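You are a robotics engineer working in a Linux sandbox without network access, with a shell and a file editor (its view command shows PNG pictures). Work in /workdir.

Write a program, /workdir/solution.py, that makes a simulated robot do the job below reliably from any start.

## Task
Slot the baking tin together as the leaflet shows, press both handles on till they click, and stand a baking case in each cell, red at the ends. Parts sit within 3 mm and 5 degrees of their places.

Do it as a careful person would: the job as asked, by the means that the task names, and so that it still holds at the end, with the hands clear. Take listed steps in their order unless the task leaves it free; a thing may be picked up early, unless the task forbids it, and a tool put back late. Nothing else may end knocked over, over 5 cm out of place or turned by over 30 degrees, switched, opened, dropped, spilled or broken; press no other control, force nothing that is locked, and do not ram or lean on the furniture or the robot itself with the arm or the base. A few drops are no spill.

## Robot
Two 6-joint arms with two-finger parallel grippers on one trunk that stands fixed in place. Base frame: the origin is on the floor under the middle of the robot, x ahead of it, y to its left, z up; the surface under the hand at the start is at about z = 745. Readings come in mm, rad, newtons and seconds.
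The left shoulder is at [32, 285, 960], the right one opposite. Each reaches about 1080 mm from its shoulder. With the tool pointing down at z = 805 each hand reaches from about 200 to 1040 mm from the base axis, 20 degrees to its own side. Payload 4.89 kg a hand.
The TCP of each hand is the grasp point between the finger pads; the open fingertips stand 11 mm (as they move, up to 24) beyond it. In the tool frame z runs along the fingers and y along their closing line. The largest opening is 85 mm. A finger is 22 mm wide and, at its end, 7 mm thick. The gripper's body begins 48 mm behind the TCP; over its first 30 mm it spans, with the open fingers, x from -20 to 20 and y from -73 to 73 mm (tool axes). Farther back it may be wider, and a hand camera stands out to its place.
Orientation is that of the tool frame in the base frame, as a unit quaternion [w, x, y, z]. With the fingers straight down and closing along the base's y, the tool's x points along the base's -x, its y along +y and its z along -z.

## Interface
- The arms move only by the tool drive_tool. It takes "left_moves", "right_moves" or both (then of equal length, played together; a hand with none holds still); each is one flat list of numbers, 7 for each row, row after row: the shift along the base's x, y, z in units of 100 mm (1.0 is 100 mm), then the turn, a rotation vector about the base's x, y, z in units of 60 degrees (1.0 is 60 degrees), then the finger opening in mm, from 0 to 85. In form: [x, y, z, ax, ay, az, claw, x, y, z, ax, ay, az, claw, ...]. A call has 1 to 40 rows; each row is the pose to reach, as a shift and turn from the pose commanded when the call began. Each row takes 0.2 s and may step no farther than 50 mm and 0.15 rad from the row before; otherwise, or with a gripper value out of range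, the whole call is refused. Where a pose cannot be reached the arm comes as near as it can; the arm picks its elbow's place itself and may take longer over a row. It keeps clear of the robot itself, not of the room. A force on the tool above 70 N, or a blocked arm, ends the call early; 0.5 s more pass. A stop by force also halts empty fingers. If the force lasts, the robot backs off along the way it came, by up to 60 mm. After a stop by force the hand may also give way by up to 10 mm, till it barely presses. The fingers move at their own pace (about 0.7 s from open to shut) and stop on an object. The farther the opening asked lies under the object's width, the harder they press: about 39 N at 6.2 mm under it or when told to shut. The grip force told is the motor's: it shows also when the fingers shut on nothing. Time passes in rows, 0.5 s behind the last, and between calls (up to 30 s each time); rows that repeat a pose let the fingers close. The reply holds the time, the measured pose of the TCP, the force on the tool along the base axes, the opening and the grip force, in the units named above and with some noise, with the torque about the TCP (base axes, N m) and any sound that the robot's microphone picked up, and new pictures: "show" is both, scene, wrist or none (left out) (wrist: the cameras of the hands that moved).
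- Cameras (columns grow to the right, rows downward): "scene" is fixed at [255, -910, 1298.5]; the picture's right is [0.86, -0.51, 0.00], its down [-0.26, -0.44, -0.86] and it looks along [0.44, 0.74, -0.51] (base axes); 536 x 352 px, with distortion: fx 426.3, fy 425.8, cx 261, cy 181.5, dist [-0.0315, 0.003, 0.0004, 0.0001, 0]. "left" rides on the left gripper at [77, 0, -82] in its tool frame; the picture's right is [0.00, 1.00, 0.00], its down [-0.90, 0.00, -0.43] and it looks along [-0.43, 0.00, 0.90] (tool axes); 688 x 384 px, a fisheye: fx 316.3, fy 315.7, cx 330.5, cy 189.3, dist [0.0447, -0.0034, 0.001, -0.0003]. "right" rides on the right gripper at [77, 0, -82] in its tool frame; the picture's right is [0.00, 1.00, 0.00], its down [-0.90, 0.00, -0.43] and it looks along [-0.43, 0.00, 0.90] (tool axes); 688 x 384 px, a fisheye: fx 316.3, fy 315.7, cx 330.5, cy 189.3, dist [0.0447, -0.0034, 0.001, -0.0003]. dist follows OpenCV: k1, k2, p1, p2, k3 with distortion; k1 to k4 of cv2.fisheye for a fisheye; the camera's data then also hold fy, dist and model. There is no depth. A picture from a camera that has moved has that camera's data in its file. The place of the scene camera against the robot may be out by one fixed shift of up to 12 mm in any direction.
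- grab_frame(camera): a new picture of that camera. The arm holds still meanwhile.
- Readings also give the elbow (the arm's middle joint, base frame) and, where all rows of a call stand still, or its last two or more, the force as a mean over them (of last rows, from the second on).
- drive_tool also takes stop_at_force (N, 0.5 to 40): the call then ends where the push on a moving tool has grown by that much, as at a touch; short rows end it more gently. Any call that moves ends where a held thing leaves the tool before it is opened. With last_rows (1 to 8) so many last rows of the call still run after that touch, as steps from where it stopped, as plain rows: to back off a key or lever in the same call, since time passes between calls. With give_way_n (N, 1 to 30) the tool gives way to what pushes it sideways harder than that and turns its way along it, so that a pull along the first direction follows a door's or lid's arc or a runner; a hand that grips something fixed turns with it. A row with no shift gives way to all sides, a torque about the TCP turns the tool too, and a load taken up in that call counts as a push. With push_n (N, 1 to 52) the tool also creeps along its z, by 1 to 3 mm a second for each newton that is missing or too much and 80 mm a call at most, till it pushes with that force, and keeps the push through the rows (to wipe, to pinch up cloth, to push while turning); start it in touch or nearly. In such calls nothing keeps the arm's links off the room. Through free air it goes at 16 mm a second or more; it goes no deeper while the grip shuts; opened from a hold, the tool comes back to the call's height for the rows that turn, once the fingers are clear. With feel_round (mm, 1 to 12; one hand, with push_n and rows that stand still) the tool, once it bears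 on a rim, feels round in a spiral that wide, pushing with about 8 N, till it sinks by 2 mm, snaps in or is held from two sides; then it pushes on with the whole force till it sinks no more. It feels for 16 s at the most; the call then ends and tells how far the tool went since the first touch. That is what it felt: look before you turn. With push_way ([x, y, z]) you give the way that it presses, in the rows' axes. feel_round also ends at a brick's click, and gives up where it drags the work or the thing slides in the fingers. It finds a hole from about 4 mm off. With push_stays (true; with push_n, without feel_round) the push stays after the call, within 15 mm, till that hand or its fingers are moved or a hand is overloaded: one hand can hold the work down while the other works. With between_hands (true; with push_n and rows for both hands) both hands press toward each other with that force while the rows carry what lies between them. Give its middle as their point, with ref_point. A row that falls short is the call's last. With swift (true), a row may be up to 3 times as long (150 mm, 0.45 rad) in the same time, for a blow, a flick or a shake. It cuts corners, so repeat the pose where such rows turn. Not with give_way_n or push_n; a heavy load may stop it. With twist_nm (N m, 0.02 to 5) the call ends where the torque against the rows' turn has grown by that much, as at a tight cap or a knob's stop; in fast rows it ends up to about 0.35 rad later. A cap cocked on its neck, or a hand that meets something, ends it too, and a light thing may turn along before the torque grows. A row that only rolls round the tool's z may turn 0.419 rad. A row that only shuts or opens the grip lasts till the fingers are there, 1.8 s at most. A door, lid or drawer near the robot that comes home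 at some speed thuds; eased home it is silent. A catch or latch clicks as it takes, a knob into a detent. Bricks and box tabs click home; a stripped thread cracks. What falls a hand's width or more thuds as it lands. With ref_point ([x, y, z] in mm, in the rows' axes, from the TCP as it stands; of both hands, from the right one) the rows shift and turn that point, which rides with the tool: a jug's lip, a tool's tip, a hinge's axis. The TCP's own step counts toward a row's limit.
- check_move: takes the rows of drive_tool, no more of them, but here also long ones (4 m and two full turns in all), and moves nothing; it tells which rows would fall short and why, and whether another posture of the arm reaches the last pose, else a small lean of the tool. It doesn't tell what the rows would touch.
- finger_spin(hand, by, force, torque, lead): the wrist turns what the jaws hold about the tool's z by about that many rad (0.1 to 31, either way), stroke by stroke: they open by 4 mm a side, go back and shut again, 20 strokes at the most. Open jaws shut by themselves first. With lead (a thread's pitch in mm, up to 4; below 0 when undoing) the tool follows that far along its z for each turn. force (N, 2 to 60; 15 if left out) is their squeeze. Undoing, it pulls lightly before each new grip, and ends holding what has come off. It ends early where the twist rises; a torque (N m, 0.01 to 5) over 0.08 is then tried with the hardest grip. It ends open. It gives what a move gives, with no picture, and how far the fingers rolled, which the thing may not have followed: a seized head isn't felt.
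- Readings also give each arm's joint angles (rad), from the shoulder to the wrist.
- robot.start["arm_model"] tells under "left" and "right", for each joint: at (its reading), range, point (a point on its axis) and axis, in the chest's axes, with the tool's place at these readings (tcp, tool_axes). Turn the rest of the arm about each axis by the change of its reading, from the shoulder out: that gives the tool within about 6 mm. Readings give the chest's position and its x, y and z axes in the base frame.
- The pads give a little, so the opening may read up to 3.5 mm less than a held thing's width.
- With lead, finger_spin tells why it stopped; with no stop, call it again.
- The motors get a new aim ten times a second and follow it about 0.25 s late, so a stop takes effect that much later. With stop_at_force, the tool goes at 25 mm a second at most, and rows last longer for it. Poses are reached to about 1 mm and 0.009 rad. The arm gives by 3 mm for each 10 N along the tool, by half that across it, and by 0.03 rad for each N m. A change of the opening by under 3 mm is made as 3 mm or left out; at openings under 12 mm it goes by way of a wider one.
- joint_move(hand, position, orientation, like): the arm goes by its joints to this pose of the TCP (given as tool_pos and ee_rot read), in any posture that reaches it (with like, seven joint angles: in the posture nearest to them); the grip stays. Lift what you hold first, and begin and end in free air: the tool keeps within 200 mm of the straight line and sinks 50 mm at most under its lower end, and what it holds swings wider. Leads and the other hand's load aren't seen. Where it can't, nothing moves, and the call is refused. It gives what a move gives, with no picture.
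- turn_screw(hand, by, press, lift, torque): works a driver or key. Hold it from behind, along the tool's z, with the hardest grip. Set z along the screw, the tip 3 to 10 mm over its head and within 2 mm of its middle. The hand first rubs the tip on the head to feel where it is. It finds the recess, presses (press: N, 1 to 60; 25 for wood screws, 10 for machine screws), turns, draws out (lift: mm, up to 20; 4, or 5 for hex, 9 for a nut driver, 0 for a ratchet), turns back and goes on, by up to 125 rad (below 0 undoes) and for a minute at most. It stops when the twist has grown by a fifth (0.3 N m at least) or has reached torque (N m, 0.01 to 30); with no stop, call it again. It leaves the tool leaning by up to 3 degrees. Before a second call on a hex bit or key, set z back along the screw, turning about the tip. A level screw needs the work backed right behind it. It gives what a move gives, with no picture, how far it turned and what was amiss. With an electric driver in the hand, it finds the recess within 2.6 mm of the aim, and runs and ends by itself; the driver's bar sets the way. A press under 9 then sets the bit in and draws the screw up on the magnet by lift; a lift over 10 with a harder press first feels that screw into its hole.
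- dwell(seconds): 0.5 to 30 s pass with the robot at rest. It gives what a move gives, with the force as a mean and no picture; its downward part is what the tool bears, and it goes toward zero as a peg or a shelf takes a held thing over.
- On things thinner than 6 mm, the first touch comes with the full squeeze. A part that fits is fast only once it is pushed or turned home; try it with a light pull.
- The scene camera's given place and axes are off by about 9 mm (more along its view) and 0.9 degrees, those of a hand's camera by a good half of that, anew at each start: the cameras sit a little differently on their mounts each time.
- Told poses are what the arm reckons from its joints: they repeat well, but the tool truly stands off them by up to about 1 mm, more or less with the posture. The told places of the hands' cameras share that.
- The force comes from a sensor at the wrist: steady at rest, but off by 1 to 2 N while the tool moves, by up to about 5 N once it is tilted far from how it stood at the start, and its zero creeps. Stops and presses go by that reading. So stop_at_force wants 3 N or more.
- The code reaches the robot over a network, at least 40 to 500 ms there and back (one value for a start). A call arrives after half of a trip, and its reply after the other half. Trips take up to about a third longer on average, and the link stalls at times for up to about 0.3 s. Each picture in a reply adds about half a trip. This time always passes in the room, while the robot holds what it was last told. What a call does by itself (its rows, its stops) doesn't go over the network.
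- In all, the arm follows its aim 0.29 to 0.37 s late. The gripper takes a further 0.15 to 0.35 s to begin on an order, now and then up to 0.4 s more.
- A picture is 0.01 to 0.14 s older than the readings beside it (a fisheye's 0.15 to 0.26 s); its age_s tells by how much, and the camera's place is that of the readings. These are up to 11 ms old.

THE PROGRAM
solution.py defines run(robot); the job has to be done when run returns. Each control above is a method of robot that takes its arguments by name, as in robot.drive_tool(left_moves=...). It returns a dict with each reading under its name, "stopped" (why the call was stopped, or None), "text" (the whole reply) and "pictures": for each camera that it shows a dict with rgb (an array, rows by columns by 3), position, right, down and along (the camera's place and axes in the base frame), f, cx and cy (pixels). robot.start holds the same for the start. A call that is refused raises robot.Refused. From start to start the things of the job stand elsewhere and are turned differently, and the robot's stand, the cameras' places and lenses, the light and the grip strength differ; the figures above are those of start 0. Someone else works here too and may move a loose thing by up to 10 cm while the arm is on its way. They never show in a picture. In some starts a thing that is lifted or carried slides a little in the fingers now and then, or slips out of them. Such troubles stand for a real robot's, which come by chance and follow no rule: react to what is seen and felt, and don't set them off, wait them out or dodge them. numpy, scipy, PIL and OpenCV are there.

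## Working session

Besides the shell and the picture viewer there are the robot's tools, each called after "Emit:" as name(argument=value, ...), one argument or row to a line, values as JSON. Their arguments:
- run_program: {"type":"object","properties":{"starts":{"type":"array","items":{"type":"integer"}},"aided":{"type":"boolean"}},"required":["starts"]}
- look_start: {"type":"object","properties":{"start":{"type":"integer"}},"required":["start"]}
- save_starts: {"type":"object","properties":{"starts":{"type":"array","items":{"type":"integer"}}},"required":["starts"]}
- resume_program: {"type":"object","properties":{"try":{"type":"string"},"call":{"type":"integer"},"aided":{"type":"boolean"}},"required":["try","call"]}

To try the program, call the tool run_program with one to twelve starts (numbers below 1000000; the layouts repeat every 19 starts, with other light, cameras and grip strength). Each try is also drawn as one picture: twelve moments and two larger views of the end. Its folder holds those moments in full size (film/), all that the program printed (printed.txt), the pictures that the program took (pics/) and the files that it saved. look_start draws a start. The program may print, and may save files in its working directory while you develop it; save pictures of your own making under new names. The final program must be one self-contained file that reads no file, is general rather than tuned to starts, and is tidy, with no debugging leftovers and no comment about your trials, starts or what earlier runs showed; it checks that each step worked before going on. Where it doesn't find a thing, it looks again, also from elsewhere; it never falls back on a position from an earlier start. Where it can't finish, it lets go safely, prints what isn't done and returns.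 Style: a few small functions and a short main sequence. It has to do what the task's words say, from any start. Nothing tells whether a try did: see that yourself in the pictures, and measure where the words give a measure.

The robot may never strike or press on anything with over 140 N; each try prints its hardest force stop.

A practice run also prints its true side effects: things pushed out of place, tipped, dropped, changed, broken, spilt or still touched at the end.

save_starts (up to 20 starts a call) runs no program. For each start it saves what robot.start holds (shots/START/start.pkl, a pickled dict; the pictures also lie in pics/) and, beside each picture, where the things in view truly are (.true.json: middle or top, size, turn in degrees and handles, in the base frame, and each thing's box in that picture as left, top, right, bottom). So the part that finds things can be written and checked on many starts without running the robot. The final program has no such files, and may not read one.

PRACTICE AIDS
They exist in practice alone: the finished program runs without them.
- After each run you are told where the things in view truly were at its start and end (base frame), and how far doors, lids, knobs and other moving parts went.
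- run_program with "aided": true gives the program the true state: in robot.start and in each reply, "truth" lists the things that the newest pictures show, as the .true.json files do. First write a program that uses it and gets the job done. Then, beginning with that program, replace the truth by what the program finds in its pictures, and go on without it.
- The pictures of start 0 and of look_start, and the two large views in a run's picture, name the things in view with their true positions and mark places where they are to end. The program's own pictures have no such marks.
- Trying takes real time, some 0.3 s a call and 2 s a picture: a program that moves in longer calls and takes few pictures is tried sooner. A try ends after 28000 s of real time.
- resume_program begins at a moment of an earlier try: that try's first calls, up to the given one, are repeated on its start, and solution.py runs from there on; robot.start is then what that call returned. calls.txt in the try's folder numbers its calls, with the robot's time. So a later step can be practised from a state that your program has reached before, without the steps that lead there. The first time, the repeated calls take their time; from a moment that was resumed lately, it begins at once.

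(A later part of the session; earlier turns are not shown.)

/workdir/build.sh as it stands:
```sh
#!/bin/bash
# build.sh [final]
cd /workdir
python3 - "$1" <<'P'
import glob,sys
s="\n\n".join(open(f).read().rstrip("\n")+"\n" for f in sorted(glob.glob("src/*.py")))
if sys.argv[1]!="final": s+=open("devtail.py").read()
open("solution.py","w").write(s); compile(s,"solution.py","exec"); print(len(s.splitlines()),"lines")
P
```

```bash
cd /workdir; cat src/e_bench.py
```

```text
# ---------------------------------------------------------------- what stands where

def facing(yaw, period=180):
    """The equivalent heading nearest to straight ahead."""
    return (yaw + period / 2) % period - period / 2


def overview(hand):
    """Pictures of this hand's half of the table."""
    hand.claw, tool, views = OPEN, pointing(-90 * hand.sign, -20), []
    for x, y in ((650, 500), (520, 380), (660, 250), (520, 120), (660, -20)):
        hand.travel(shift(*((x, y * hand.sign, 1150) - (tool @ hand.camera)[:3, 3])) @ tool, 1040)
        views.append(hand.picture())
    return views


def calibrate(hand):
    """Find how the camera sits on the tool, from the fingers and from views round the tin's base; gives the base's pose."""
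    for attempt in range(3):
        found = find(overview(hand), BASE, [np.eye(4)], [TABLE], 6)
        if not found or found[0][1] < 0.42:
            continue
        base, camera = found[0][0], hand.camera
        views = hand.look_round(carry(base, (0, 0, 13)))
        poses = [fit([view], BASE, [upright(base)], UPRIGHT)[0] for view in views]
        seeds = [shift(*offset) for offset in grid(*[range(-12, 13, 4)] * 3)]
        for _ in range(2):
            fingers, _ = fit([View(v.picture, np.eye(4), camera, None, v.white) for v in views], FINGERS, seeds, FREE)
            poses = [refine([view], BASE, pose, FREE)[0] for view, pose in zip(views, poses)]
            camera, base, miss = fitted_camera(views, poses, inv(camera) @ fingers)
            views = [View(v.picture, v.tool, camera, v.gap, v.white) for v in views]
            poses, seeds = [base] * len(views), [np.eye(4)]
        shares = [refine([view], BASE, base, FLAT)[1] for view in views]
        note("calibrated", hand.side, ps(base), miss, np.array(shares))
        if miss < 0.5 and min(shares) > 0.4:
            tints = np.concatenate([sample(np.dstack((*v.tints(), v.clear)), v.project(carry(base, BASE.body))) for v in views])
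            hand.camera, hand.white = camera, hand.white + np.median(tints[(tints[:, 2] < 5.45) & (tints[:, 3] > 0.9), :2], 0)
            return base
    raise Trouble("the tin's base was not found")


def seeds_at(model, pose):
    """Poses from which to start fitting a part that was seen roughly there."""
    if model in PLATES:
        return [pose @ shift(x) for x in (-8, 0, 8)]
    axes = pose[:2, :3] if model in CASES else pose[:2, :1]
    x, y = axes[:, norm(axes, axis=0).argmax()]
    spot = shift(*middle(model, pose)) @ turn("z", np.degrees(np.arctan2(y, x)))
    tips = [turn("x", angle) @ shift(*-model.boxes[0].mean(0)) for angle in (0, 22, 88)]
    offsets = grid((-7, 0, 7), (-7, 0, 7), (-7, 0, 7))
    return [pose] + [spot @ shift(*offset) @ twin @ tip for offset in offsets for twin in twins(model) for tip in tips]


def overlap(one, other):
    """Whether two sightings, each (model, pose), take up the same room."""
    return any((abs(carry(inv(a[1]), middle(*b)) - a[0].boxes[0].mean(0)) < np.ptp(a[0].boxes[0], axis=0) / 2 + 7).all()
               for a, b in ((one, other), (other, one)))


class Bench:
    """The hands, the tin as built so far, and where loose parts were seen."""

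    def __init__(self, robot):
        readings = dict(robot.start)
        self.hands = [Hand(robot, side, readings) for side in ("left", "right")]
        self.busy, self.pose = self.hands[0], shift(z=TABLE)
        self.built = {}    # the steps that are done
        self.loose = []    # sightings of parts, each (model, pose)
        self.trail = []    # the poses in which a part that got away was last known
        self.astray = []    # the pose of a case that was just seen to stand off its place
        self.failed = []    # the tool's poses at the grasps that failed on the present part
        self.rack = self.slot = None    # the poses of the rack, and of the slot that the last plate came from

    def set_up(self):
        first, second = (calibrate(self.use(hand)) for hand in self.hands)
        self.pose = shift(z=(first[2, 3] - second[2, 3]) / 2) @ second
        for attempt in range(3):
            self.survey(PLATES)
            plates = [(*pose[:2, 3], facing(heading(pose) - 90)) for _, pose in self.loose]
            if len(plates) > 4:
                x, y, yaw = np.median(plates, 0)
                self.rack = shift(x, y, self.table + BOARD) @ turn("z", yaw)
                self.slot = self.loose[0][1]
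                return
        raise Trouble("the rack of plates was not found")

    @property
    def table(self):
        return self.pose[2, 3]

    @property
    def tin(self):
        return reduce(lambda model, step: joined(model, *step), self.built.values(), BASE)

    def other(self, hand):
        return self.hands[hand is self.hands[0]]

    def use(self, hand):
        self.other(hand).park()
        self.busy = hand
        return hand

    def hand_for(self, part, place):
        """The hand on the part's side, unless the other reaches the part and its place much more easily."""
        points = part[:3, 3], (self.pose @ place)[:3, 3]
        return self.use(min(self.hands, key=lambda hand: norm(points[0] - hand.shoulder) + 4 * max(map(hand.strain, points))))

    def covers(self, point):
        return (abs(carry(inv(self.pose), point)[:2]) < (136, 78)).all()

    def settled(self, model, pose):
        """The pose made to rest truly on what the part nearly rests on."""
        levels = self.table + np.array([SEAT] if self.covers(middle(model, pose)) else [0, BOARD])
        rested = upright(pose) if lean(pose) < (5 if model in CASES else 3) else pose
        drop = min(lowest(model, rested) - levels, key=abs)
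        return shift(z=-drop) @ rested if abs(drop) < (5 if model in CASES else 3 * (rested is not pose)) else pose

    def height(self, hand):
        """The TCP's height at which the hand and its load pass over everything."""
        points = carry(hand.held, hand.load.edges[:, 0]) if hand.load else np.zeros((1, 3))
        return self.table + CLEAR + max(24, points[:, 2].max(), -(points @ hand.aim[2, :3]).min())

    def survey(self, models, lying=False):
        """Look over the whole table for these kinds of parts; the sightings are listed likeliest first."""
        views = [view for hand in self.hands for view in overview(self.use(hand))]
        found, self.loose = [], []
        for model in models:
            ways = 2 if lying else 1
            rests, lifts = [np.eye(4), turn("x", 86 if model in CASES else 90)][:ways], np.array([BOARD, 0][:ways])
            bonus = 0.1 * (model in (LONG_WALL, LONG_DIVIDER))    # a short plate also fits on a piece of a long one
            found += [(share + bonus, model, pose) for pose, share in find(views, model, rests, self.table + lifts, 20)
                      if share > 0.42 and self.may_lie(model, pose)]
        centre = np.median([pose[:3, 3] for share, _, pose in found if share > 0.6] or [self.pose[:3, 3]], 0)
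        for share, model, pose in sorted(found, key=lambda item: norm(item[2][:3, 3] - centre) / 1000 - item[0]):
            if not any(overlap((model, pose), seen) for seen in self.loose):
                self.loose.append((model, pose))
                note("  seen", model.name, ps(pose), share)

    def may_lie(self, model, pose):
        """Whether a part could rest like that on the table or a board, in the strip that the job takes up."""
        steady = lean(pose) < 35 or abs(lean(pose) - 88) < 16
        near = self.rack is None or abs(middle(model, pose)[0] - self.rack[0, 3]) < 205
        return steady and near and -5 < lowest(model, pose) - self.table < 28 and not self.covers(middle(model, pose))

    def close_views(self, hand, model, pose):
        """A picture from either side of a part."""
        hand.claw = OPEN
        yaw = 0 if model in CASES else facing(heading(pose))
        spot = shift(*middle(model, pose)) @ turn("z", yaw)
        return [hand.look(carry(spot, (0, y, 0)), 235, yaw, 0, self.height(hand)) for y in (-45, 45)]

    def inspect(self, hand, model, pose):
        """Look closely at a sighting and its neighbours; gives the true poses of the parts of that kind."""
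        views = self.close_views(hand, model, pose)
        close = [seen for seen in self.loose if seen[1] is pose
                 or model not in PLATES and norm(middle(*seen) - middle(model, pose)) < 100]
        self.loose = [seen for seen in self.loose if not any(seen is other for other in close)]
        found = []
        for kind, rough in close:
            exact, share = loose_fit(views, kind, seeds_at(kind, rough))
            note("  close", kind.name, ps(exact), share)
            if share > 0.5 and self.may_lie(kind, exact) and not any(overlap((kind, exact), seen) for seen in found):
                found.append((kind, exact))
        self.loose = found + [seen for seen in self.loose if not any(overlap(seen, other) for other in found)]
        return [exact for kind, exact in found if kind is model]

    def retrace(self, hand, model, twist):
        """Look from all sides where a part got away; gives its pose in a list, which is empty if it is not seen."""
        point, tin = np.r_[middle(model, self.trail[-1])[:2], self.table], self.tin
        views = [view.without(tin, self.pose) for view in hand.look_round(point + (0, 0, 20), twist)]
        screens = [(self.pose, tin.boxes)]
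        for known in self.trail:
            pose, share = loose_fit(views, model, [known], screens)
            note("  trail", ps(pose), share)
            centre = middle(model, pose)
            if share > 0.55 and norm(centre - middle(model, known)) < 15 and norm((centre - point)[:2]) < 30:
                return [pose]
        return [pose for pose, _ in find_fallen(views, model, point, screens)
                if not any(norm(middle(*seen) - middle(model, pose)) < 20 for seen in self.loose)][:1]

    def obstacles(self, pose):
        """Points on everything known, save the part at that pose."""
        things = [seen for seen in self.loose if seen[1] is not pose] + [(self.tin, self.pose)]
        table = (*pose[:2, 3], self.table) + grid(range(-160, 161, 12), range(-160, 161, 12), [-3])
        return np.concatenate([carry(at, model.edges[:, 0]) for model, at in things]
                              + [table, carry(self.rack, RACK_TOPS), carry(self.pose, FLOOR_TOP)])

    def watch_tin(self, hand, stand):
        """Measure the tin's pose from the tool pose stand (in the tin's frame), following it if it has been moved."""
        tin = self.tin
        for attempt in range(4):
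            hand.travel(self.pose @ stand, self.height(hand))
            view, before = hand.picture(), self.pose
            seeds = [before, search([view], tin, [before], FLAT, (3, 1.5, 1))[0]]
            self.pose, share = max((refine([view], tin, seed, FLAT, hand.screens()) for seed in seeds), key=lambda f: f[1])
            note("  tin", ps(self.pose), share)
            if share < 0.45:
                views = [hand.look(before[:3, 3] + (-30, y, 0), 380, 0, 0, self.height(hand)) for y in (-50, 50)]
                steps = grid(range(-120, 121, 8), range(-120, 121, 8), [0], [0], [0], np.radians(range(-60, 61, 4)))
                self.pose, share = fit(views, tin, nudged(before, steps), FLAT, hand.screens())
                note("  tin sought", ps(self.pose), share)
                self.pose = self.pose if share > 0.4 else before
            elif norm(self.pose[:3, 3] - before[:3, 3]) < 10:
                return
        raise Trouble("the tin was not found")
```

```bash
cd /workdir; cat src/f_task.py
```

```text
# ---------------------------------------------------------------- taking parts

HOPELESS = 1000


@dataclass
class Grasp:
    tool: np.ndarray    # in the part's frame
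    width: float
    opening: float
    from_top: bool
    cost: float = 0.0
    overshoot: float = 0.0    # how much farther the fingers go if they do not meet what the part lies on


def grasp_at(tips, width, margin, *more):
    """The two ways round in which the fingers close with their tips at that pose."""
    return [Grasp(tips @ roll @ shift(z=-fingertip(width)), width, width + margin, *more)
            for roll in (np.eye(4), turn("z", 180))]


def top_offsets(model):
    """Where along a plate the fingers have room when it is put in."""
    return {SHORT_DIVIDER: (-31, 31), SHORT_WALL: (0, -31, 31)}.get(model, (0, -22, 22, -44, 44))


def top_grasps(model):
    """The ways to hold a part from its top, as it is put in."""
    if model in CASES:
        ways = [(shift(z=CASE_HEIGHT - depth), CASE_WIDTH, margin, cost)
                for depth, margin, cost in ((10.5, 10, 0), (5, 6, 22))]
    elif model is HANDLE:
        ways = [(shift(z=BAR[2] + 0.8), GRIP[1], 10, 0)]
    else:
        ways = [(shift(x, 0, PLATE_HEIGHT - 20), 3.0, 18, abs(x) / 10) for x in top_offsets(model)]
    return [grasp for tips, width, margin, cost in ways for twin in twins(model)
            for grasp in grasp_at(twin @ tips @ DOWN, width, margin, True, cost)]


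def edge_grasps(model, pose, aside):
    """The ways to pinch a lying plate by its edges, with the fingers upright or leaning with the plate."""
    end, slope, grasps = model.boxes[0, 1, 0] - 11, np.arcsin(abs(pose[2, 2])), []
    lying = max(twins(model), key=lambda twin: (pose @ twin)[2, 1])
    for x, righted in grid(np.linspace(-end, end, 17), (1, 0.25)) if (pose @ lying)[2, 1] > 0.7 else ():
        if max(abs(x - offset) for offset in top_offsets(model)) > 49:
            tips, askew = pose @ lying @ shift(x, -0.8, PLATE_HEIGHT / 2) @ aside, righted * slope
            tips = nudged(tips, np.r_[0, 0, -np.sin(askew) * PLATE_HEIGHT / 2, -righted * swing_of(tips)])
            width = PLATE_HEIGHT * np.cos(askew) + 3 * np.sin(askew)
            grasps += grasp_at(inv(pose) @ tips, width, 7, False, 20 + 60 * askew + abs(x) / 5 - righted, 6)
    return grasps


def side_grasps(model, pose):
    """The ways to take a part that has fallen over."""
    aside = turn("x", -90) @ DOWN
    if model in PLATES:
        return edge_grasps(model, pose, aside)
    if model is HANDLE:
        ways = [(shift(x, -4.5, 4) @ aside, BAR[2], 20) for x in (-56, 56)]
    else:
        ways = [(shift(z=z) @ turn("x", -angle) @ shift(y=-11) @ aside @ ACROSS, CASE_FOOT + (z + 11) / 7, 20 + z / 3 + angle / 5)
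                for z, angle in ((12, 0), (26, 0), (40, 0), (12, 50))]
    return [grasp for tips, width, cost in ways for twin in twins(model) for grasp in grasp_at(twin @ tips, width, 10, False, cost)]


def hand_boxes(gap):
    """Blocks that cover the fingers, the gripper's body and the camera."""
    return np.concatenate([gripper_boxes(gap), [[(-40, -40, -240), (40, 40, -78)], [(0, -25, -120), (105, 25, -65)]]])


def room(tool, gap, points):
    """How far the hand keeps from the nearest of the points; its very tips may touch them."""
    boxes = np.minimum(hand_boxes(gap), (np.inf, np.inf, fingertip(gap) - 2.5))
    return (abs(carry(inv(tool), points)[:, None] - boxes.mean(1)) - np.ptp(boxes, axis=1) / 2).max(2).min()


def awkwardness(pose, grasp, points, failed=()):
    """Low for a new grasp from above with the camera towards the robot and room round the fingers."""
    tool = pose @ grasp.tool
    tilt, yaw, space = np.degrees(norm(swing_of(tool))), abs(yaw_of(tool)), room(tool, grasp.opening, points)
    repeats = sum(norm(tool[:3, 3] - other[:3, 3]) < 12 and abs(tool[:3, 1] @ other[:3, 1]) > 0.998 for other in failed)
    return (grasp.cost + tilt + HOPELESS * (tilt > 62) + yaw / 20 + 3 * max(yaw - 97, 0) + 30 * repeats
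            + 6 * max(6 - space, 0) + 20 * np.clip(1 - space, 0, 3))


def close_on(hand, model, pose, grasp):
    """Come down the last of the way by touch and shut the fingers on a part at that pose."""
    left = hand.feel(pose @ grasp.tool @ shift(z=grasp.overshoot), 5, 3) - grasp.overshoot
    if left > 3.5:
        raise Trouble(f"something is in the way of the fingers at the {model.name}", pose)
    hand.grip(grasp.width - 4.5 if model in CASES else 0)
    note("  grip", left, hand.gap, hand.readings[hand.side + "_gripper_force"], hand.readings[hand.side + "_contact_force"])
    if not hand.holding or abs(hand.gap - grasp.width) > 4.5:
        hand.grip(grasp.opening)
        raise Trouble(f"the fingers missed the {model.name}", pose)
    hand.load, hand.held = model, inv(grasp.tool)
    hand.held[[0, 2], 3] = (inv(hand.pose) @ pose)[[0, 2], 3]


def pick(bench, hand, model, pose, grasp):
    """Come over a part, check that it is still there, grip it and lift it."""
    hand.claw, pose = OPEN, bench.settled(model, pose)
    above = pose @ grasp.tool @ (shift(-45, 0, -40) if model in CASES else shift(0, 25, -40))
    above[2, 3] = max(above[2, 3], bench.height(hand) - 12)
    hand.travel(above, bench.height(hand))
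    again, share = refine([hand.picture()], model, pose, FLAT, [(bench.pose, bench.tin.boxes)])
    note("  pick", ps(pose), "again", ps(again), share, "top" if grasp.from_top else "side", grasp.tool[:3, 3], round(yaw_of(above)))
    if share < 0.3:
        bench.loose = bench.loose if bench.trail else []
        raise Trouble(f"the {model.name} is no longer there")
    tool = again @ grasp.tool
    bench.failed.append(tool)
    hand.grip(grasp.opening)
    hand.arrive(tool @ shift(z=min(tool[2, 3] - above[2, 3], -40)), above[2, 3])
    close_on(hand, model, again, grasp)
    bench.trail, bench.failed = [again], []
    hand.source = None if grasp.from_top else hand.pose
    hand.withdraw(max(bench.height(hand), hand.aim[2, 3] + 30))


def drag(bench, hand, model, pose):
    """Press on a fallen part with shut fingers and slide it away from what crowds it."""
    centre, points = middle(model, pose), bench.obstacles(pose)
    local = carry(inv(pose), points[points[:, 2] > lowest(model, pose) + 2])
    gaps = (local.clip(*model.boxes[0]) - local) @ pose[:2, :3].T
    way = (gaps / (norm(gaps, axis=1, keepdims=True) + 3) ** 5).sum(0) + RANDOM.normal(0, 1e-4, 2)
    tool = shift(*centre) @ pointing(facing(heading(pose))) @ shift(z=-fingertip(0))
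    hand.claw, bench.failed = 0, []
    hand.arrive(shift(z=max(bench.height(hand) - tool[2, 3], 40)) @ tool, bench.height(hand))
    if hand.feel(shift(z=-5) @ tool, 4, 3) > (10 if model in PLATES else 36):
        raise Trouble(f"something is in the way of the fingers at the {model.name}", pose)
    move = shift(*(25 * way / norm(way)))
    hand.drive(hand.path(hand.aim, move @ hand.aim, 2), push_n=7)
    note("  dragged", move[:2, 3], hand.pose[:3, 3], hand.readings[hand.side + "_contact_force"])
    raise Trouble(f"the {model.name} had to be slid clear", move @ pose)


def present(bench, giver):
    """Hold out a part that was taken from its side, with its top towards the other hand; gives its pose."""
    model = giver.load
    if model in PLATES:
        pose, mid = giver.pose @ giver.held, shift(z=PLATE_HEIGHT / 2)
        seeds = [pose @ mid @ turn("x", flip + roll) @ inv(mid) for flip in (0, 180) for roll in range(-30, 31, 10)]
        seen, share = fit([giver.picture()], model, seeds, FREE, (), FINE)
        note("  in hand", step_between(pose @ mid, seen @ mid) * [1, 1, 1, 57, 57, 57], share)
        giver.held = inv(giver.pose) @ seen if share > 0.45 else giver.held
    up, back = giver.held[:3, 2], np.array([0, 0, -1])
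    aims = [(0, 0, 1), carry(turn("z", 25 * giver.sign), (0, -giver.sign, 0))]
    station = shift(bench.pose[0, 3] - 40, 100 * giver.sign, bench.table + 165)
    station[:3, :3] = Rotation.align_vectors(aims, [up + back, up - back])[0].as_matrix()
    giver.travel(shift(*station[:3, 3]) @ pointing(yaw_of(station)), bench.height(giver))
    giver.arrive(station, 0)
    return giver.pose @ giver.held


def hand_over(bench, giver):
    """Pass a part that is held from its side to the other hand, which takes it from its top; gives that hand."""
    model, taker, pose = giver.load, bench.other(giver), present(bench, giver)
    points = np.concatenate([grid(*np.linspace(low - 6, high + 6, 8).T) for low, high in hand_boxes(giver.gap)])
    points = carry(giver.pose, points)
    grasp = min(top_grasps(model), key=lambda grasp: awkwardness(pose, grasp, points))
    taker.claw, views, away = OPEN, [], np.sign((pose @ grasp.tool)[:3, 1] @ giver.pose[:3, 2])
    for y in (25, 70) if model in PLATES else (-25, 45):
        taker.travel(pose @ grasp.tool @ shift(0, away * y, -85), bench.table + 220)
        views.append(taker.picture())
    free, limit = (FREE[:3], 4) if model in PLATES else (FREE, 10)
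    seen, share = fit(views, model, [pose], free, [(giver.pose, hand_boxes(giver.gap))], FINE)
    note("  handover", yaw_of(giver.pose), yaw_of(pose @ grasp.tool), grasp.tool[:3, 3], room(pose @ grasp.tool, grasp.opening, points), step_between(pose, seen) * [1, 1, 1, 57, 57, 57], share)
    if share > 0.45 and norm(middle(model, seen) - middle(model, pose)) < limit:
        pose = seen
    taker.claw = grasp.opening
    taker.arrive(pose @ grasp.tool @ shift(z=-45), 0)
    close_on(taker, model, pose, grasp)
    bench.busy, taker.source = taker, None
    giver.grip(giver.gap + 14)
    return bench.use(taker)


def locate(bench, model, place):
    """The poses of some loose parts of this kind; one that got away comes first."""
    if bench.astray:
        return [bench.astray.pop()]
    for twist in (0, 25, -25) if bench.trail else ():
        if poses := bench.retrace(bench.hand_for(bench.trail[-1], place), model, twist):
            return poses
    for attempt in range(3):
        if attempt:
            bench.survey(PLATES[PLATES.index(model):] if model in PLATES else (HANDLE, *CASES), lying=True)
        while rough := [pose for kind, pose in bench.loose if kind is model]:
            if poses := bench.inspect(bench.hand_for(rough[0], place), model, rough[0]):
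                return poses
    raise Trouble(f"no {model.name} was found", bench.pose @ place)


def fetch(bench, model, place):
    """Find a loose part of this kind and take it from its top; gives the hand that holds it."""
    choices = []
    for pose in locate(bench, model, place):
        points = bench.obstacles(pose)
        for grasp in top_grasps(model) + side_grasps(model, pose):
            cost = awkwardness(pose, grasp, points, bench.failed)
            for hand in bench.hands:
                placer = hand if grasp.from_top else bench.other(hand)
                reach = 2 * hand.strain((pose @ grasp.tool)[:3, 3] - (0, 0, 40))
                reach += min(placer.strain((bench.pose @ place)[:3, 3]), 150)
                choices.append((cost + reach + 10 * (hand is not bench.busy), hand, pose, grasp))
    cost, hand, pose, grasp = min(choices, key=lambda choice: choice[0])
    crowded = room(pose @ grasp.tool, grasp.opening, bench.obstacles(pose)) < 0.7
    note("  cost", cost, hand.side, room(pose @ grasp.tool, grasp.opening, bench.obstacles(pose)))
    if lean(pose) > 45 and (cost > HOPELESS or len(bench.failed) + crowded > 1):
        drag(bench, bench.use(hand), model, pose)
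    if model in PLATES and lean(pose) < 3 and abs(pose[2, 3] - bench.rack[2, 3]) < 4:
        bench.slot = bench.settled(model, pose)
    bench.loose = [seen for seen in bench.loose if seen[1] is not pose]
    pick(bench, bench.use(hand), model, pose, grasp)
    return hand if grasp.from_top else hand_over(bench, hand)


# ---------------------------------------------------------------- putting parts in

def tool_at(hand, pose):
    """The tool's pose that has its load at that pose, with the fingers closing along the pose's y."""
    def cost(tool):
        return abs(yaw_of(tool)) + 500 * abs((inv(pose) @ tool)[0, 1]) + 10 * max(hand.stretch(shift(z=62) @ tool)[1], 0)
    return min((pose @ twin @ inv(hand.held) for twin in twins(hand.load)), key=cost)


def tilt_in(hand, goal):
    """Enter one end of a wall into its groove, bring it up to the post and swing the other end down."""
    end, dip = hand.load.boxes[0, 1, 0], 11
    pivot, slant = goal @ hand.held @ shift(end, 0, PLATE_HEIGHT), np.degrees(np.arcsin(dip / end))

    def tool(x, z, angle):
        return pivot @ shift(x, 0, z) @ turn("y", angle) @ shift(-end, 0, -dip) @ inv(hand.held)

    hand.arrive(tool(-2.2, dip + 16, slant), hand.aim[2, 3])
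    left = hand.feel(tool(-2.2, 0, slant), 5, 2)
    note("  dipped", left, hand.readings[hand.side + "_contact_force"])
    if left > 4:
        raise Trouble(f"the {hand.load.name} does not find its groove")
    hand.go(tool(0.8, 0, slant), tool(0.8, 0, 0), pace=1.5)
    note("  level", hand.readings[hand.side + "_contact_force"], hand.readings[hand.side + "_wrist_torque"])


def slot_in(hand, goal):
    """Lower a plate or a case until it stands."""
    model = hand.load
    if model in (LONG_WALL, SHORT_WALL):
        tilt_in(hand, goal)
    else:
        hand.arrive(shift(z=62 if model in PLATES else 72) @ goal, hand.aim[2, 3])
    short = hand.feel(shift(z=-4) @ goal, 6 if model in PLATES else 3, 2) - 4
    note("  lowered", short, step_between(goal, hand.pose)[:3], hand.readings[hand.side + "_contact_force"])
    if model in PLATES and 1.5 < short < 30:
        short = hand.feel(shift(z=-8) @ goal, 16, 1) - 8
        note("  pushed", short, step_between(goal, hand.pose)[:3], hand.readings[hand.side + "_contact_force"])
    if short > 13:
        raise Trouble(f"the {model.name} does not go into its place")


def press_on(hand, goal):
    """Set a handle on its pegs and press until it clicks, trying a little to either side if it does not."""
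    hand.sounds = ""
    for x, y in ((0, 0), (1.3, 0), (-1.3, 0), (0, 1.3), (0, -1.3)):
        aim = goal @ shift(x, y)
        hand.arrive(shift(z=22) @ aim, goal[2, 3] + 22)
        for force, pace in ((6, 2), (28, 1), (12, 1), (12, 1)):
            hand.feel(shift(z=-20) @ aim, force, pace)
            note("  pressed", step_between(goal, hand.pose)[:3], hand.readings[hand.side + "_contact_force"], hand.sounds)
            if "snap" in hand.sounds:
                return
    raise Trouble("the handle does not click")


def let_go(bench, hand):
    """Take the weight off the fingers, open them and lift the hand clear; cases stand close, so there they open barely."""
    bench.trail = [hand.pose @ hand.held]
    hand.claw, hand.load = CASE_WIDTH + 1.4 if hand.load in CASES else hand.gap + 14, None
    hand.drive([hand.pose] * 4)
    note("  let go", hand.gap, hand.readings[hand.side + "_gripper_force"])
    hand.withdraw(bench.height(hand))


def put_in(bench, hand, place):
    """Carry the load over the tin, see exactly where that stands, and put the load at its place."""
    if hand.load in CASES:
        place = shift(y=0.6 * np.sign(place[1, 3])) @ place    # room for the finger between two cases
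    tool = inv(bench.pose) @ tool_at(hand, bench.pose @ place)
    bench.watch_tin(hand, shift(z=bench.height(hand) - bench.table - tool[2, 3]) @ tool @ shift(40))
    (press_on if hand.load is HANDLE else slot_in)(hand, bench.pose @ tool)
    let_go(bench, hand)


def check_seat(bench, model, place, slack):
    """Look whether a plate or a case sits at its place, to within the slack."""
    views, tin = bench.close_views(bench.busy, model, bench.pose @ place), bench.tin
    frame, tin_share = refine(views, tin, bench.pose, FLAT, [(bench.pose @ place, model.boxes)])
    pose, share = fit(views, model, [frame @ place], FLAT if model in CASES else UPRIGHT, [(frame, tin.boxes)], FINE)
    off = step_between(np.eye(4), inv(frame @ place) @ pose)
    note("  seated", off * [1, 1, 1, 57, 57, 57], share, tin_share)
    if share < 0.38:
        raise Trouble(f"the {model.name} is not seen at its place", bench.pose @ place)
    if (norm(off[:2]) > slack or abs(off[5]) > 0.07) if model in CASES else (abs(off[1]) > 2.5 or off[2] > slack):
        bench.astray = [pose] * (model in CASES)
        raise Trouble(f"the {model.name} does not sit right", pose)


# ---------------------------------------------------------------- the job

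def free_hands(bench):
    """Get both hands clear; what is still held goes back to its slot, or onto the bare board of the rack."""
    hand = bench.use(bench.busy)
    hand.withdraw(bench.height(hand))
    if hand.load:
        spare = min((bench.rack @ shift(-60, y) for y in (-85, 85)), key=lambda spot: norm(spot[:3, 3] - bench.pose[:3, 3]))
        target = tool_at(hand, bench.slot if hand.load in PLATES else spare) if hand.source is None else hand.source
        hand.travel(shift(z=60) @ target, bench.height(hand))
        hand.feel(shift(z=-14) @ target, 5, 2)
        let_go(bench, hand)


def install(bench, step):
    """Put a step's part in, or only check it if it is in already, and try again as long as that goes wrong."""
    model, place = STEPS[step]
    is_in = bench.built.pop(step, None)
    for attempt in range(12):
        note(model.name, place[:3, 3], bench.hands[0].readings["time"])
        try:
            free_hands(bench)
            if attempt or not is_in:
                put_in(bench, fetch(bench, model, place), place)
            if model is not HANDLE:
                check_seat(bench, model, place, min(2.2 + 0.15 * attempt, 2.8))
            bench.built[step], bench.trail = STEPS[step], []
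            return
        except Trouble as trouble:
            print(trouble.args[0])
            note("TROUBLE", trouble.args[0], bench.busy.pose[:3, 3])
            bench.trail = (bench.trail + list(trouble.args[1:]))[-2:]
    raise Trouble(f"the {model.name} could not be put in")


def run(robot):
    bench = Bench(robot)
    try:
        bench.set_up()
        for step in range(len(STEPS)):
            install(bench, step)
        for step in range(len(STEPS)):
            if STEPS[step][0] in CASES:
                install(bench, step)
    except Trouble as trouble:
        print(trouble.args[0])
    for attempt in range(3):
        with suppress(Trouble):
            free_hands(bench)
            bench.busy.park()
            break
    missing = [model.name for step, (model, _) in enumerate(STEPS) if step not in bench.built]
    print("Not done: " + ", ".join(missing) if missing else "The tin is assembled and filled.")
```

```bash
cd /workdir; ./build.sh; python3 tmp/mkresume.py 010_start15:102:1:2 010_start0:78:0:1; tail -20 solution.py | cut -c1-300; cat devtail.py; sed -n 95,125p runs/010_start15/calls.txt | cut -c1-200
```

```text
1360 lines
010_start15:102:1:2 1126 drive_tool [667.5, -21.7, 881.5]
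010_start0:78:0:1 1073 drive_tool [667.5, -74.6, 880.3]
    try:
        _run(_Spy(robot))
    except Exception:
        note(_tb.format_exc()); print(_tb.format_exc()[-200:])
    finally:
        open('notes.txt', 'w').write('\n'.join(_NOTES) + '\n')
        _pickle.dump(LOG, open('log.pkl', 'wb'))
        print('calls', len(LOG) - 1, 'real', round(_time.time() - t), 'cpu', round(_time.process_time()))

_S = {1126: {'cal': {'left': ([[0.007090980872946803, -0.8973821564204588, -0.4411972159119177, 74.84835483968267], [0.9998522830465513, -0.0005453094449973247, 0.017178903463517275, -0.599590533897132], [-0.015656630443973314, -0.4412538588791909, 0.8972457310833882, -84.10027548580054], [0.0, 0.0,
def _run(robot):
    r = robot.start; k = r['left_tool_pos'][0] + r['right_tool_pos'][0] + r['left_tool_pos'][1]
    s = _S[min(_S, key=lambda q: abs(q - k))]
    robot.start = dict(r, pictures=s['pics']); b = Bench(robot)
    for h in b.hands: h.camera, h.white = map(np.array, s['cal'][h.side]); h.claw = h.gap
    b.pose = shift(*s['tin'][:3]) @ turn('z', s['tin'][3]); b.rack = shift(*s['rack'][:2], b.table + BOARD) @ turn('z', s['rack'][2])
    b.slot = shift(*s['slot'][:3]) @ turn('z', s['slot'][3])
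    b.built = {i: STEPS[i] for i in range(s['built'])}; b.busy = b.hands[s['hand'] == 'right']
    b.trail = [b.busy.pose @ shift(z=40) @ DOWN]
    for step in range(s['built'], s['stop']): install(b, step)


# ---- DEV ONLY
import pickle as _pickle, time as _time, traceback as _tb, json as _json, glob as _glob
_run = run
np.set_printoptions(precision=2, suppress=True, linewidth=160)
LOG = []
def ps(p): return '(%.1f %.1f %.1f y%.1f l%.1f)' % (*p[:3, 3], heading(p), lean(p))
_NOTES = []
def note(*a): _NOTES.append(' '.join(map(str, ['%3d' % (len(LOG) - 1), *[round(float(x), 2) if isinstance(x, (float, np.floating)) else x for x in a]])))
class _Spy:
    def __init__(self, robot):
        self._r, self.start, self.Refused = robot, robot.start, robot.Refused
        LOG.append(('start', {}, robot.start))
    def __getattr__(self, name):
        f = getattr(self._r, name)
        def call(**kw):
            r = f(**kw); LOG.append((name, kw, r)); return r
        return call
def run(robot):
    global TRUTH
    TRUTH = robot.start.get('truth')
    t = _time.time()
    try:
        _run(_Spy(robot))
    except Exception:
        note(_tb.format_exc()); print(_tb.format_exc()[-200:])
    finally:
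        open('notes.txt', 'w').write('\n'.join(_NOTES) + '\n')
        _pickle.dump(LOG, open('log.pkl', 'wb'))
        print('calls', len(LOG) - 1, 'real', round(_time.time() - t), 'cpu', round(_time.process_time()))
95 234.6 s drive_tool
96 234.8 s grab_frame
97 237.1 s drive_tool
98 238.6 s drive_tool
99 242.3 s drive_tool
100 244.8 s drive_tool
101 247.8 s drive_tool
102 252.3 s drive_tool
103 254.5 s drive_tool
104 259.0 s drive_tool
105 263.1 s drive_tool
106 263.3 s grab_frame
107 267.7 s drive_tool
108 267.9 s grab_frame
109 272.5 s drive_tool
110 272.7 s grab_frame
111 277.2 s drive_tool
112 277.4 s grab_frame
113 311.2 s drive_tool
114 311.4 s grab_frame
115 313.6 s drive_tool
116 315.3 s drive_tool
117 319.2 s drive_tool
118 321.9 s drive_tool
119 324.8 s drive_tool
120 328.1 s drive_tool
121 330.9 s drive_tool
122 331.1 s grab_frame
123 335.5 s drive_tool
124 335.7 s grab_frame
125 340.3 s drive_tool
```

Emit:
resume_program(
  try="010_start15",
  call=102,
  aided=true,
)

```text
start 15: the program ran to its end; ended at 255 s after 12 calls; force stops 0; side effects: none; picture: runs/011_start15/film.png
truly, at the start (base frame, mm): tin base middle [712.0, 36.0, 773.0], turned -6.0 degrees; long tin wall middle [744.0, 295.0, 777.0], turned -90.0 degrees; long tin wall middle [822.0, 295.0, 777.0], turned -90.0 degrees; short tin wall middle [549.0, 295.0, 777.0], turned -90.0 degrees; short tin wall middle [627.0, 295.0, 777.0], turned -90.0 degrees; long divider middle [783.0, 295.0, 777.0], turned -90.0 degrees; short divider middle [588.0, 295.0, 777.0], turned -90.0 degrees; short divider middle [666.0, 295.0, 777.0], turned -90.0 degrees; short divider middle [705.0, 295.0, 777.0], turned -90.0 degrees; red baking case middle [527.0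, -164.0, 779.0], turned 21.0 degrees; red baking case middle [643.0, -305.0, 783.0], turned -90.0 degrees; cream baking case middle [565.0, -305.0, 783.0], turned -87.0 degrees; cream baking case middle [630.0, -203.0, 783.0], turned 66.0 degrees; cream baking case middle [657.0, -369.0, 783.0], turned 103.0 degrees; cream baking case middle [727.0, -235.0, 783.0], turned -87.0 degrees; red baking case middle [534.0, -374.0, 783.0], turned -29.0 degrees
truly, at the end (base frame, mm): tin base middle [712.0, 36.0, 773.0], turned -6.0 degrees; long tin wall middle [667.0, -53.0, 749.0], turned -6.0 degrees; long tin wall middle [720.0, 97.0, 771.0], turned -6.0 degrees; short tin wall middle [549.0, 295.0, 777.0], turned -90.0 degrees; short tin wall middle [627.0, 295.0, 777.0], turned -90.0 degrees; long divider middle [783.0, 295.0, 777.0], turned -90.0 degrees; short divider middle [588.0, 295.0, 777.0], turned -90.0 degrees; short divider middle [666.0, 295.0, 777.0], turned -90.0 degrees; short divider middle [705.0, 295.0, 777.0], turned -90.0 degrees; red baking case middle [527.0, -164.0, 779.0], turned 21.0 degrees; red baking case middle [643.0, -305.0, 783.0], turned -90.0 degrees; cream baking case middle [565.0, -305.0, 783.0], turned -87.0 degrees; cream baking case middle [630.0, -203.0, 783.0], turned 66.0 degrees; cream baking case middle [657.0, -369.0, 783.0], turned 103.0 degrees; cream baking case middle [727.0, -235.0, 783.0], turned -87.0 degrees; red baking case middle [534.0, -374.0, 783.0], turned -29.0 degrees
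85.3 is not a number from 0 to 85
85.3 is not a number from 0 to 85
85.3 is not a number from 0 to 85
85.3 is not a number from 0 to 85
85.3 is not a number from 0 to 85
85.3 is not a number from 0 to 85
85.3 is not a number from 0 to 85
85.3 is not a number from 0 to 85
85.3 is not a number from 0 to 85
85.3 is not a number from 0 to 85
85.3 is not a number from 0 to 85
85.3 is not a number from 0 to 85
                          ~~~~~~~^^^^^^^^^
  File "solution.py", line 1309, in install
    raise Trouble(f"the {model.name} could not be put in")
<run_path>.Trouble: the long wall could not be put in

calls 0 real 1 cpu 1
```

```bash
cd /workdir; sed -i 's/h.claw = h.gap$/h.claw = min(h.gap, 85)/' tmp/mkresume.py; ./build.sh; python3 tmp/mkresume.py 010_start15:102:1:2 010_start0:78:0:1
```

```text
1360 lines
010_start15:102:1:2 1126 drive_tool [667.5, -21.7, 881.5]
010_start0:78:0:1 1073 drive_tool [667.5, -74.6, 880.3]
```

Emit:
resume_program(
  try="010_start15",
  call=102,
  aided=true,
)

```text
start 15: the program ran to its end; ended at 447 s after 60 calls; force stops 0; side effects: none; picture: runs/012_start15/film.png
truly, at the start (base frame, mm): tin base middle [712.0, 36.0, 773.0], turned -6.0 degrees; long tin wall middle [744.0, 295.0, 777.0], turned -90.0 degrees; long tin wall middle [822.0, 295.0, 777.0], turned -90.0 degrees; short tin wall middle [549.0, 295.0, 777.0], turned -90.0 degrees; short tin wall middle [627.0, 295.0, 777.0], turned -90.0 degrees; long divider middle [783.0, 295.0, 777.0], turned -90.0 degrees; short divider middle [588.0, 295.0, 777.0], turned -90.0 degrees; short divider middle [666.0, 295.0, 777.0], turned -90.0 degrees; short divider middle [705.0, 295.0, 777.0], turned -90.0 degrees; red baking case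 middle [527.0, -164.0, 779.0], turned 21.0 degrees; red baking case middle [643.0, -305.0, 783.0], turned -90.0 degrees; cream baking case middle [565.0, -305.0, 783.0], turned -87.0 degrees; cream baking case middle [630.0, -203.0, 783.0], turned 66.0 degrees; cream baking case middle [657.0, -369.0, 783.0], turned 103.0 degrees; cream baking case middle [727.0, -235.0, 783.0], turned -87.0 degrees; red baking case middle [534.0, -374.0, 783.0], turned -29.0 degrees
truly, at the end (base frame, mm): tin base middle [712.0, 36.0, 773.0], turned -6.0 degrees; long tin wall middle [706.0, -26.0, 771.0], turned 174.0 degrees; long tin wall middle [720.0, 97.0, 771.0], turned -6.0 degrees; short tin wall middle [549.0, 295.0, 777.0], turned -90.0 degrees; short tin wall middle [627.0, 295.0, 777.0], turned -90.0 degrees; long divider middle [783.0, 295.0, 777.0], turned -90.0 degrees; short divider middle [588.0, 295.0, 777.0], turned -90.0 degrees; short divider middle [666.0, 295.0, 777.0], turned -90.0 degrees; short divider middle [705.0, 295.0, 777.0], turned -90.0 degrees; red baking case middle [527.0, -164.0, 779.0], turned 21.0 degrees; red baking case middle [643.0, -305.0, 783.0], turned -90.0 degrees; cream baking case middle [565.0, -305.0, 783.0], turned -87.0 degrees; cream baking case middle [630.0, -203.0, 783.0], turned 66.0 degrees; cream baking case middle [657.0, -369.0, 783.0], turned 103.0 degrees; cream baking case middle [727.0, -235.0, 783.0], turned -87.0 degrees; red baking case middle [534.0, -374.0, 783.0], turned -29.0 degrees
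the long wall slipped out of the fingers
calls 60 real 228 cpu 55
```

```bash
cd /workdir; cat runs/012_start15/notes.txt | cut -c1-220
```

```text
  0 long wall [ 0. 62.  4.] 252.3
 12   trail (682.1 -33.0 831.3 y-3.5 l0.2) 0.13
 12   fallen (669.5 -30.6 752.3 y-6.1 l96.6) [667.16 -52.34 749.79] 0.88 0.96 30.74
 12   fallen (715.8 70.4 840.1 y8.3 l168.7) [712.25  67.89 818.54] 0.13 0.94 100.07
 12   fallen (475.7 -12.3 738.7 y86.4 l14.4) [470.64 -14.31 759.98] 0.39 0.85 196.97
 12   fallen (850.3 -59.1 821.0 y-107.5 l134.2) [860.97 -70.75 805.7 ] 0.35 0.73 199.65
 12   cost 35.68 right 4.94
 14   pick (669.5 -30.6 752.3 y-6.1 l96.6) again (669.9 -30.5 752.3 y-6.2 l96.6) 0.84 side [12.76 19.85 21.46] -6
 18   grip -1.09 44.0 29.0 [0.3, -0.2, 3.7]
 19 TROUBLE the long wall slipped out of the fingers [679.5 -58.  830.2]
 19 long wall [ 0. 62.  4.] 331.9
 28   trail (669.8 -32.8 751.7 y-5.8 l96.6) 0.89
 28   cost 38.41 right 4.48
 30   pick (669.8 -32.8 751.7 y-5.8 l96.6) again (670.1 -33.0 751.7 y-5.9 l96.6) 0.91 side [12.76 19.85 21.46] -6
 34   grip -0.68 44.0 29.6 [0.7, -0.2, 2.4]
 36   in hand [-0.22  0.14 -0.91 -1.74 -0.09 -0.19] 0.87
 42   handover 155.14 -24.62 [-44.     0.    47.95] 11.83 [ -2.79 -13.86  -6.07   0.     0.     0.  ] 0.46
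 45   grip 0.39 2.7 25.2 [0.5, -0.7, 0.0]
 50   tin (713.8 35.7 745.1 y174.0 l0.0) 0.68
 52   dipped 0.8 [-0.8, -0.5, 0.1]
 53   level [-1.2, 0.1, 0.1] [-0.02, -0.16, 0.0]
 54   lowered 0.6 [-0.47  0.06  0.57] [0.0, -0.6, 0.1]
 55   let go 16.7 0.0
 60   seated [-0.46 -0.12 -0.86  0.    0.   -0.06] 0.75 0.71
```

Emit:
resume_program(
  try="010_start0",
  call=78,
  aided=true,
)

```text
start 0: the program ran to its end; ended at 605 s after 142 calls; force stops 0; side effects: none; picture: runs/013_start0/film.png
truly, at the start (base frame, mm): tin base middle [687.0, -166.0, 773.0], turned -92.0 degrees; long tin wall middle [743.0, 145.0, 777.0], turned -90.0 degrees; long tin wall middle [821.0, 145.0, 777.0], turned -90.0 degrees; short tin wall middle [548.0, 145.0, 777.0], turned -90.0 degrees; short tin wall middle [626.0, 145.0, 777.0], turned -90.0 degrees; long divider middle [782.0, 145.0, 777.0], turned -90.0 degrees; short divider middle [587.0, 145.0, 777.0], turned -90.0 degrees; short divider middle [665.0, 145.0, 777.0], turned -90.0 degrees; short divider middle [704.0, 145.0, 777.0], turned -90.0 degrees; red baking case middle [554.0, -354.0, 783.0], turned 13.0 degrees; red baking case middle [653.0, -460.0, 783.0], turned 74.0 degrees; cream baking case middle [566.0, -470.0, 783.0], turned -85.0 degrees; cream baking case middle [641.0, -383.0, 783.0], turned -91.0 degrees; cream baking case middle [647.0, -553.0, 783.0], turned -88.0 degrees; cream baking case middle [713.0, -374.0, 783.0], turned -161.0 degrees; red baking case middle [569.0, -555.0, 783.0], turned -91.0 degrees
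truly, at the end (base frame, mm): tin base middle [687.0, -166.0, 773.0], turned -92.0 degrees; long tin wall middle [682.0, -12.0, 749.0], turned 0.0 degrees; long tin wall middle [821.0, 148.0, 777.0], turned -90.0 degrees; short tin wall middle [548.0, 149.0, 777.0], turned -90.0 degrees; short tin wall middle [626.0, 149.0, 777.0], turned -90.0 degrees; long divider middle [782.0, 148.0, 777.0], turned -90.0 degrees; short divider middle [587.0, 149.0, 777.0], turned -90.0 degrees; short divider middle [665.0, 149.0, 777.0], turned -90.0 degrees; short divider middle [704.0, 149.0, 777.0], turned -90.0 degrees; red baking case middle [554.0, -354.0, 783.0], turned 13.0 degrees; red baking case middle [653.0, -460.0, 783.0], turned 74.0 degrees; cream baking case middle [566.0, -470.0, 783.0], turned -85.0 degrees; cream baking case middle [641.0, -383.0, 783.0], turned -91.0 degrees; cream baking case middle [647.0, -553.0, 783.0], turned -88.0 degrees; cream baking case middle [713.0, -374.0, 783.0], turned -161.0 degrees; red baking case middle [569.0, -555.0, 783.0], turned -91.0 degrees
the fingers missed the long wall
the long wall had to be slid clear
the right hand cannot reach [669.  -5. 845.]
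the right hand cannot reach [682. -12. 857.]
the right hand cannot reach [669.  -5. 845.]
the right hand cannot reach [682. -12. 857.]
the right hand cannot reach [669.  -4. 845.]
the right hand cannot reach [682. -12. 857.]
the right hand cannot reach [669.  -4. 845.]
the right hand cannot reach [682. -12. 857.]
the right hand cannot reach [694.  -4. 845.]
the right hand cannot reach [682. -11. 857.]
                          ~~~~~~~^^^^^^^^^
  File "solution.py", line 1309, in install
    raise Trouble(f"the {model.name} could not be put in")
<run_path>.Trouble: the long wall could not be put in

calls 142 real 457 cpu 81
```

```bash
cd /workdir; cat runs/013_start0/notes.txt | cut -c1-200 | head -90
```

```text
  0 long wall [  0. -62.   4.] 197.8
 12   trail (671.6 -57.6 847.4 y30.5 l0.4) 0.05
 12   fallen (680.7 -31.3 750.7 y-179.2 l81.8) [680.34  -9.56 753.83] 0.78 0.97 66.1
 12   fallen (810.7 -93.2 838.5 y-123.0 l121.0) [ 820.67 -109.21  827.14] 0.43 0.73 157.03
 12   fallen (513.9 -0.7 805.9 y90.2 l150.4) [503.    -0.74 786.82] 0.56 0.26 180.28
 12   fallen (868.2 -70.4 797.1 y65.6 l134.9) [880.3  -80.19 781.54] 0.26 0.92 212.83
 12   cost 46.74 right 3.31
 14   pick (680.7 -31.3 750.7 y-179.2 l81.8) again (680.4 -31.4 750.7 y-179.1 l81.8) 0.88 side [12.74 19.7  22.65] 1
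 18   grip -0.62 0.0 31.5 [-0.4, -1.6, 4.8]
 19 TROUBLE the fingers missed the long wall [667.  -11.1 773.7]
 19 long wall [  0. -62.   4.] 278.4
 28   trail (674.5 -78.3 853.0 y35.0 l0.4) 0.06
 28   trail (681.0 -37.9 751.3 y178.2 l96.0) 0.87
 28   cost 133.0 right -1.79
 31   dragged [-3.41 24.77] [679.2   6.3 773.4] [-1.2, -7.7, 8.1]
 31 TROUBLE the long wall had to be slid clear [679.2   6.3 773.4]
 31 long wall [  0. -62.   4.] 318.6
 40   trail (681.5 -33.5 751.0 y-179.9 l95.7) 0.86
 40   cost 137.74 right -2.28
 42   pick (681.5 -33.5 751.0 y-179.9 l95.7) again (681.7 -33.6 751.0 y-179.9 l95.7) 0.92 side [12.75 19.94 21.52] 0
 44 TROUBLE the right hand cannot reach [669.  -5. 845.] [668.5  -3.9 840.5]
 44 long wall [  0. -62.   4.] 351.3
 53   trail (681.8 -33.6 751.0 y-179.9 l95.4) 0.83
 53   cost 138.12 right -2.39
 54 TROUBLE the right hand cannot reach [682. -12. 857.] [681.5 -11.6 852.6]
 54 long wall [  0. -62.   4.] 378.3
 62   trail (681.6 -33.6 751.3 y-179.9 l95.8) 0.85
 62   cost 138.52 right -2.4
 64   pick (681.6 -33.6 751.3 y-179.9 l95.8) again (681.7 -33.7 751.3 y-179.9 l95.8) 0.91 side [12.75 19.93 21.52] 0
 66 TROUBLE the right hand cannot reach [669.  -5. 845.] [668.6  -3.7 840.5]
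 66 long wall [  0. -62.   4.] 407.5
 75   trail (681.7 -33.5 750.8 y-179.9 l95.7) 0.85
 75   cost 137.88 right -2.3
 76 TROUBLE the right hand cannot reach [682. -12. 857.] [680.7 -11.  852.7]
 76 long wall [  0. -62.   4.] 434.7
 84   trail (681.5 -33.4 751.4 y-179.9 l96.3) 0.86
 84   cost 137.8 right -2.19
 86   pick (681.5 -33.4 751.4 y-179.9 l96.3) again (681.9 -33.6 751.4 y-179.9 l96.3) 0.91 side [12.75 19.88 21.48] 0
 88 TROUBLE the right hand cannot reach [669.  -4. 845.] [667.8  -3.7 840.6]
 88 long wall [  0. -62.   4.] 463.9
 97   trail (681.7 -33.4 751.0 y-179.9 l95.7) 0.85
 97   cost 137.61 right -2.25
 98 TROUBLE the right hand cannot reach [682. -12. 857.] [680.7 -11.3 852.9]
 98 long wall [  0. -62.   4.] 491.1
106   trail (681.7 -33.5 751.6 y-180.0 l96.4) 0.85
106   cost 138.53 right -2.29
108   pick (681.7 -33.5 751.6 y-180.0 l96.4) again (681.8 -33.4 751.6 y-180.0 l96.4) 0.92 side [12.75 19.87 21.47] 0
110 TROUBLE the right hand cannot reach [669.  -4. 845.] [667.6  -2.9 840.2]
110 long wall [  0. -62.   4.] 520.7
119   trail (681.8 -33.4 751.0 y-180.0 l95.9) 0.85
119   cost 137.9 right -2.27
120 TROUBLE the right hand cannot reach [682. -12. 857.] [680.7 -10.9 853.6]
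120 long wall [  0. -62.   4.] 548.0
128   trail (681.6 -33.5 751.4 y-179.9 l96.1) 0.84
128   cost 138.32 right -2.31
130   pick (681.6 -33.5 751.4 y-179.9 l96.1) again (681.6 -33.4 751.4 y-180.0 l96.1) 0.89 side [-12.74  19.9   21.5 ] 0
132 TROUBLE the right hand cannot reach [694.  -4. 845.] [693.6  -3.9 841. ]
132 long wall [  0. -62.   4.] 577.3
141   trail (681.6 -33.3 750.5 y-179.9 l95.6) 0.83
141   cost 138.76 right -2.47
142 TROUBLE the right hand cannot reach [682. -11. 857.] [679.8 -10.9 852.7]
142 Traceback (most recent call last):
  File "solution.py", line 1354, in run
    _run(_Spy(robot))
    ~~~~^^^^^^^^^^^^^
  File "solution.py", line 1372, in _run
    for step in range(s['built'], s['stop']): install(b, step)
                                              ~~~~~~~^^^^^^^^^
  File "solution.py", line 1309, in install
    raise Trouble(f"the {model.name} could not be put in")
<run_path>.Trouble: the long wall could not be put in
```

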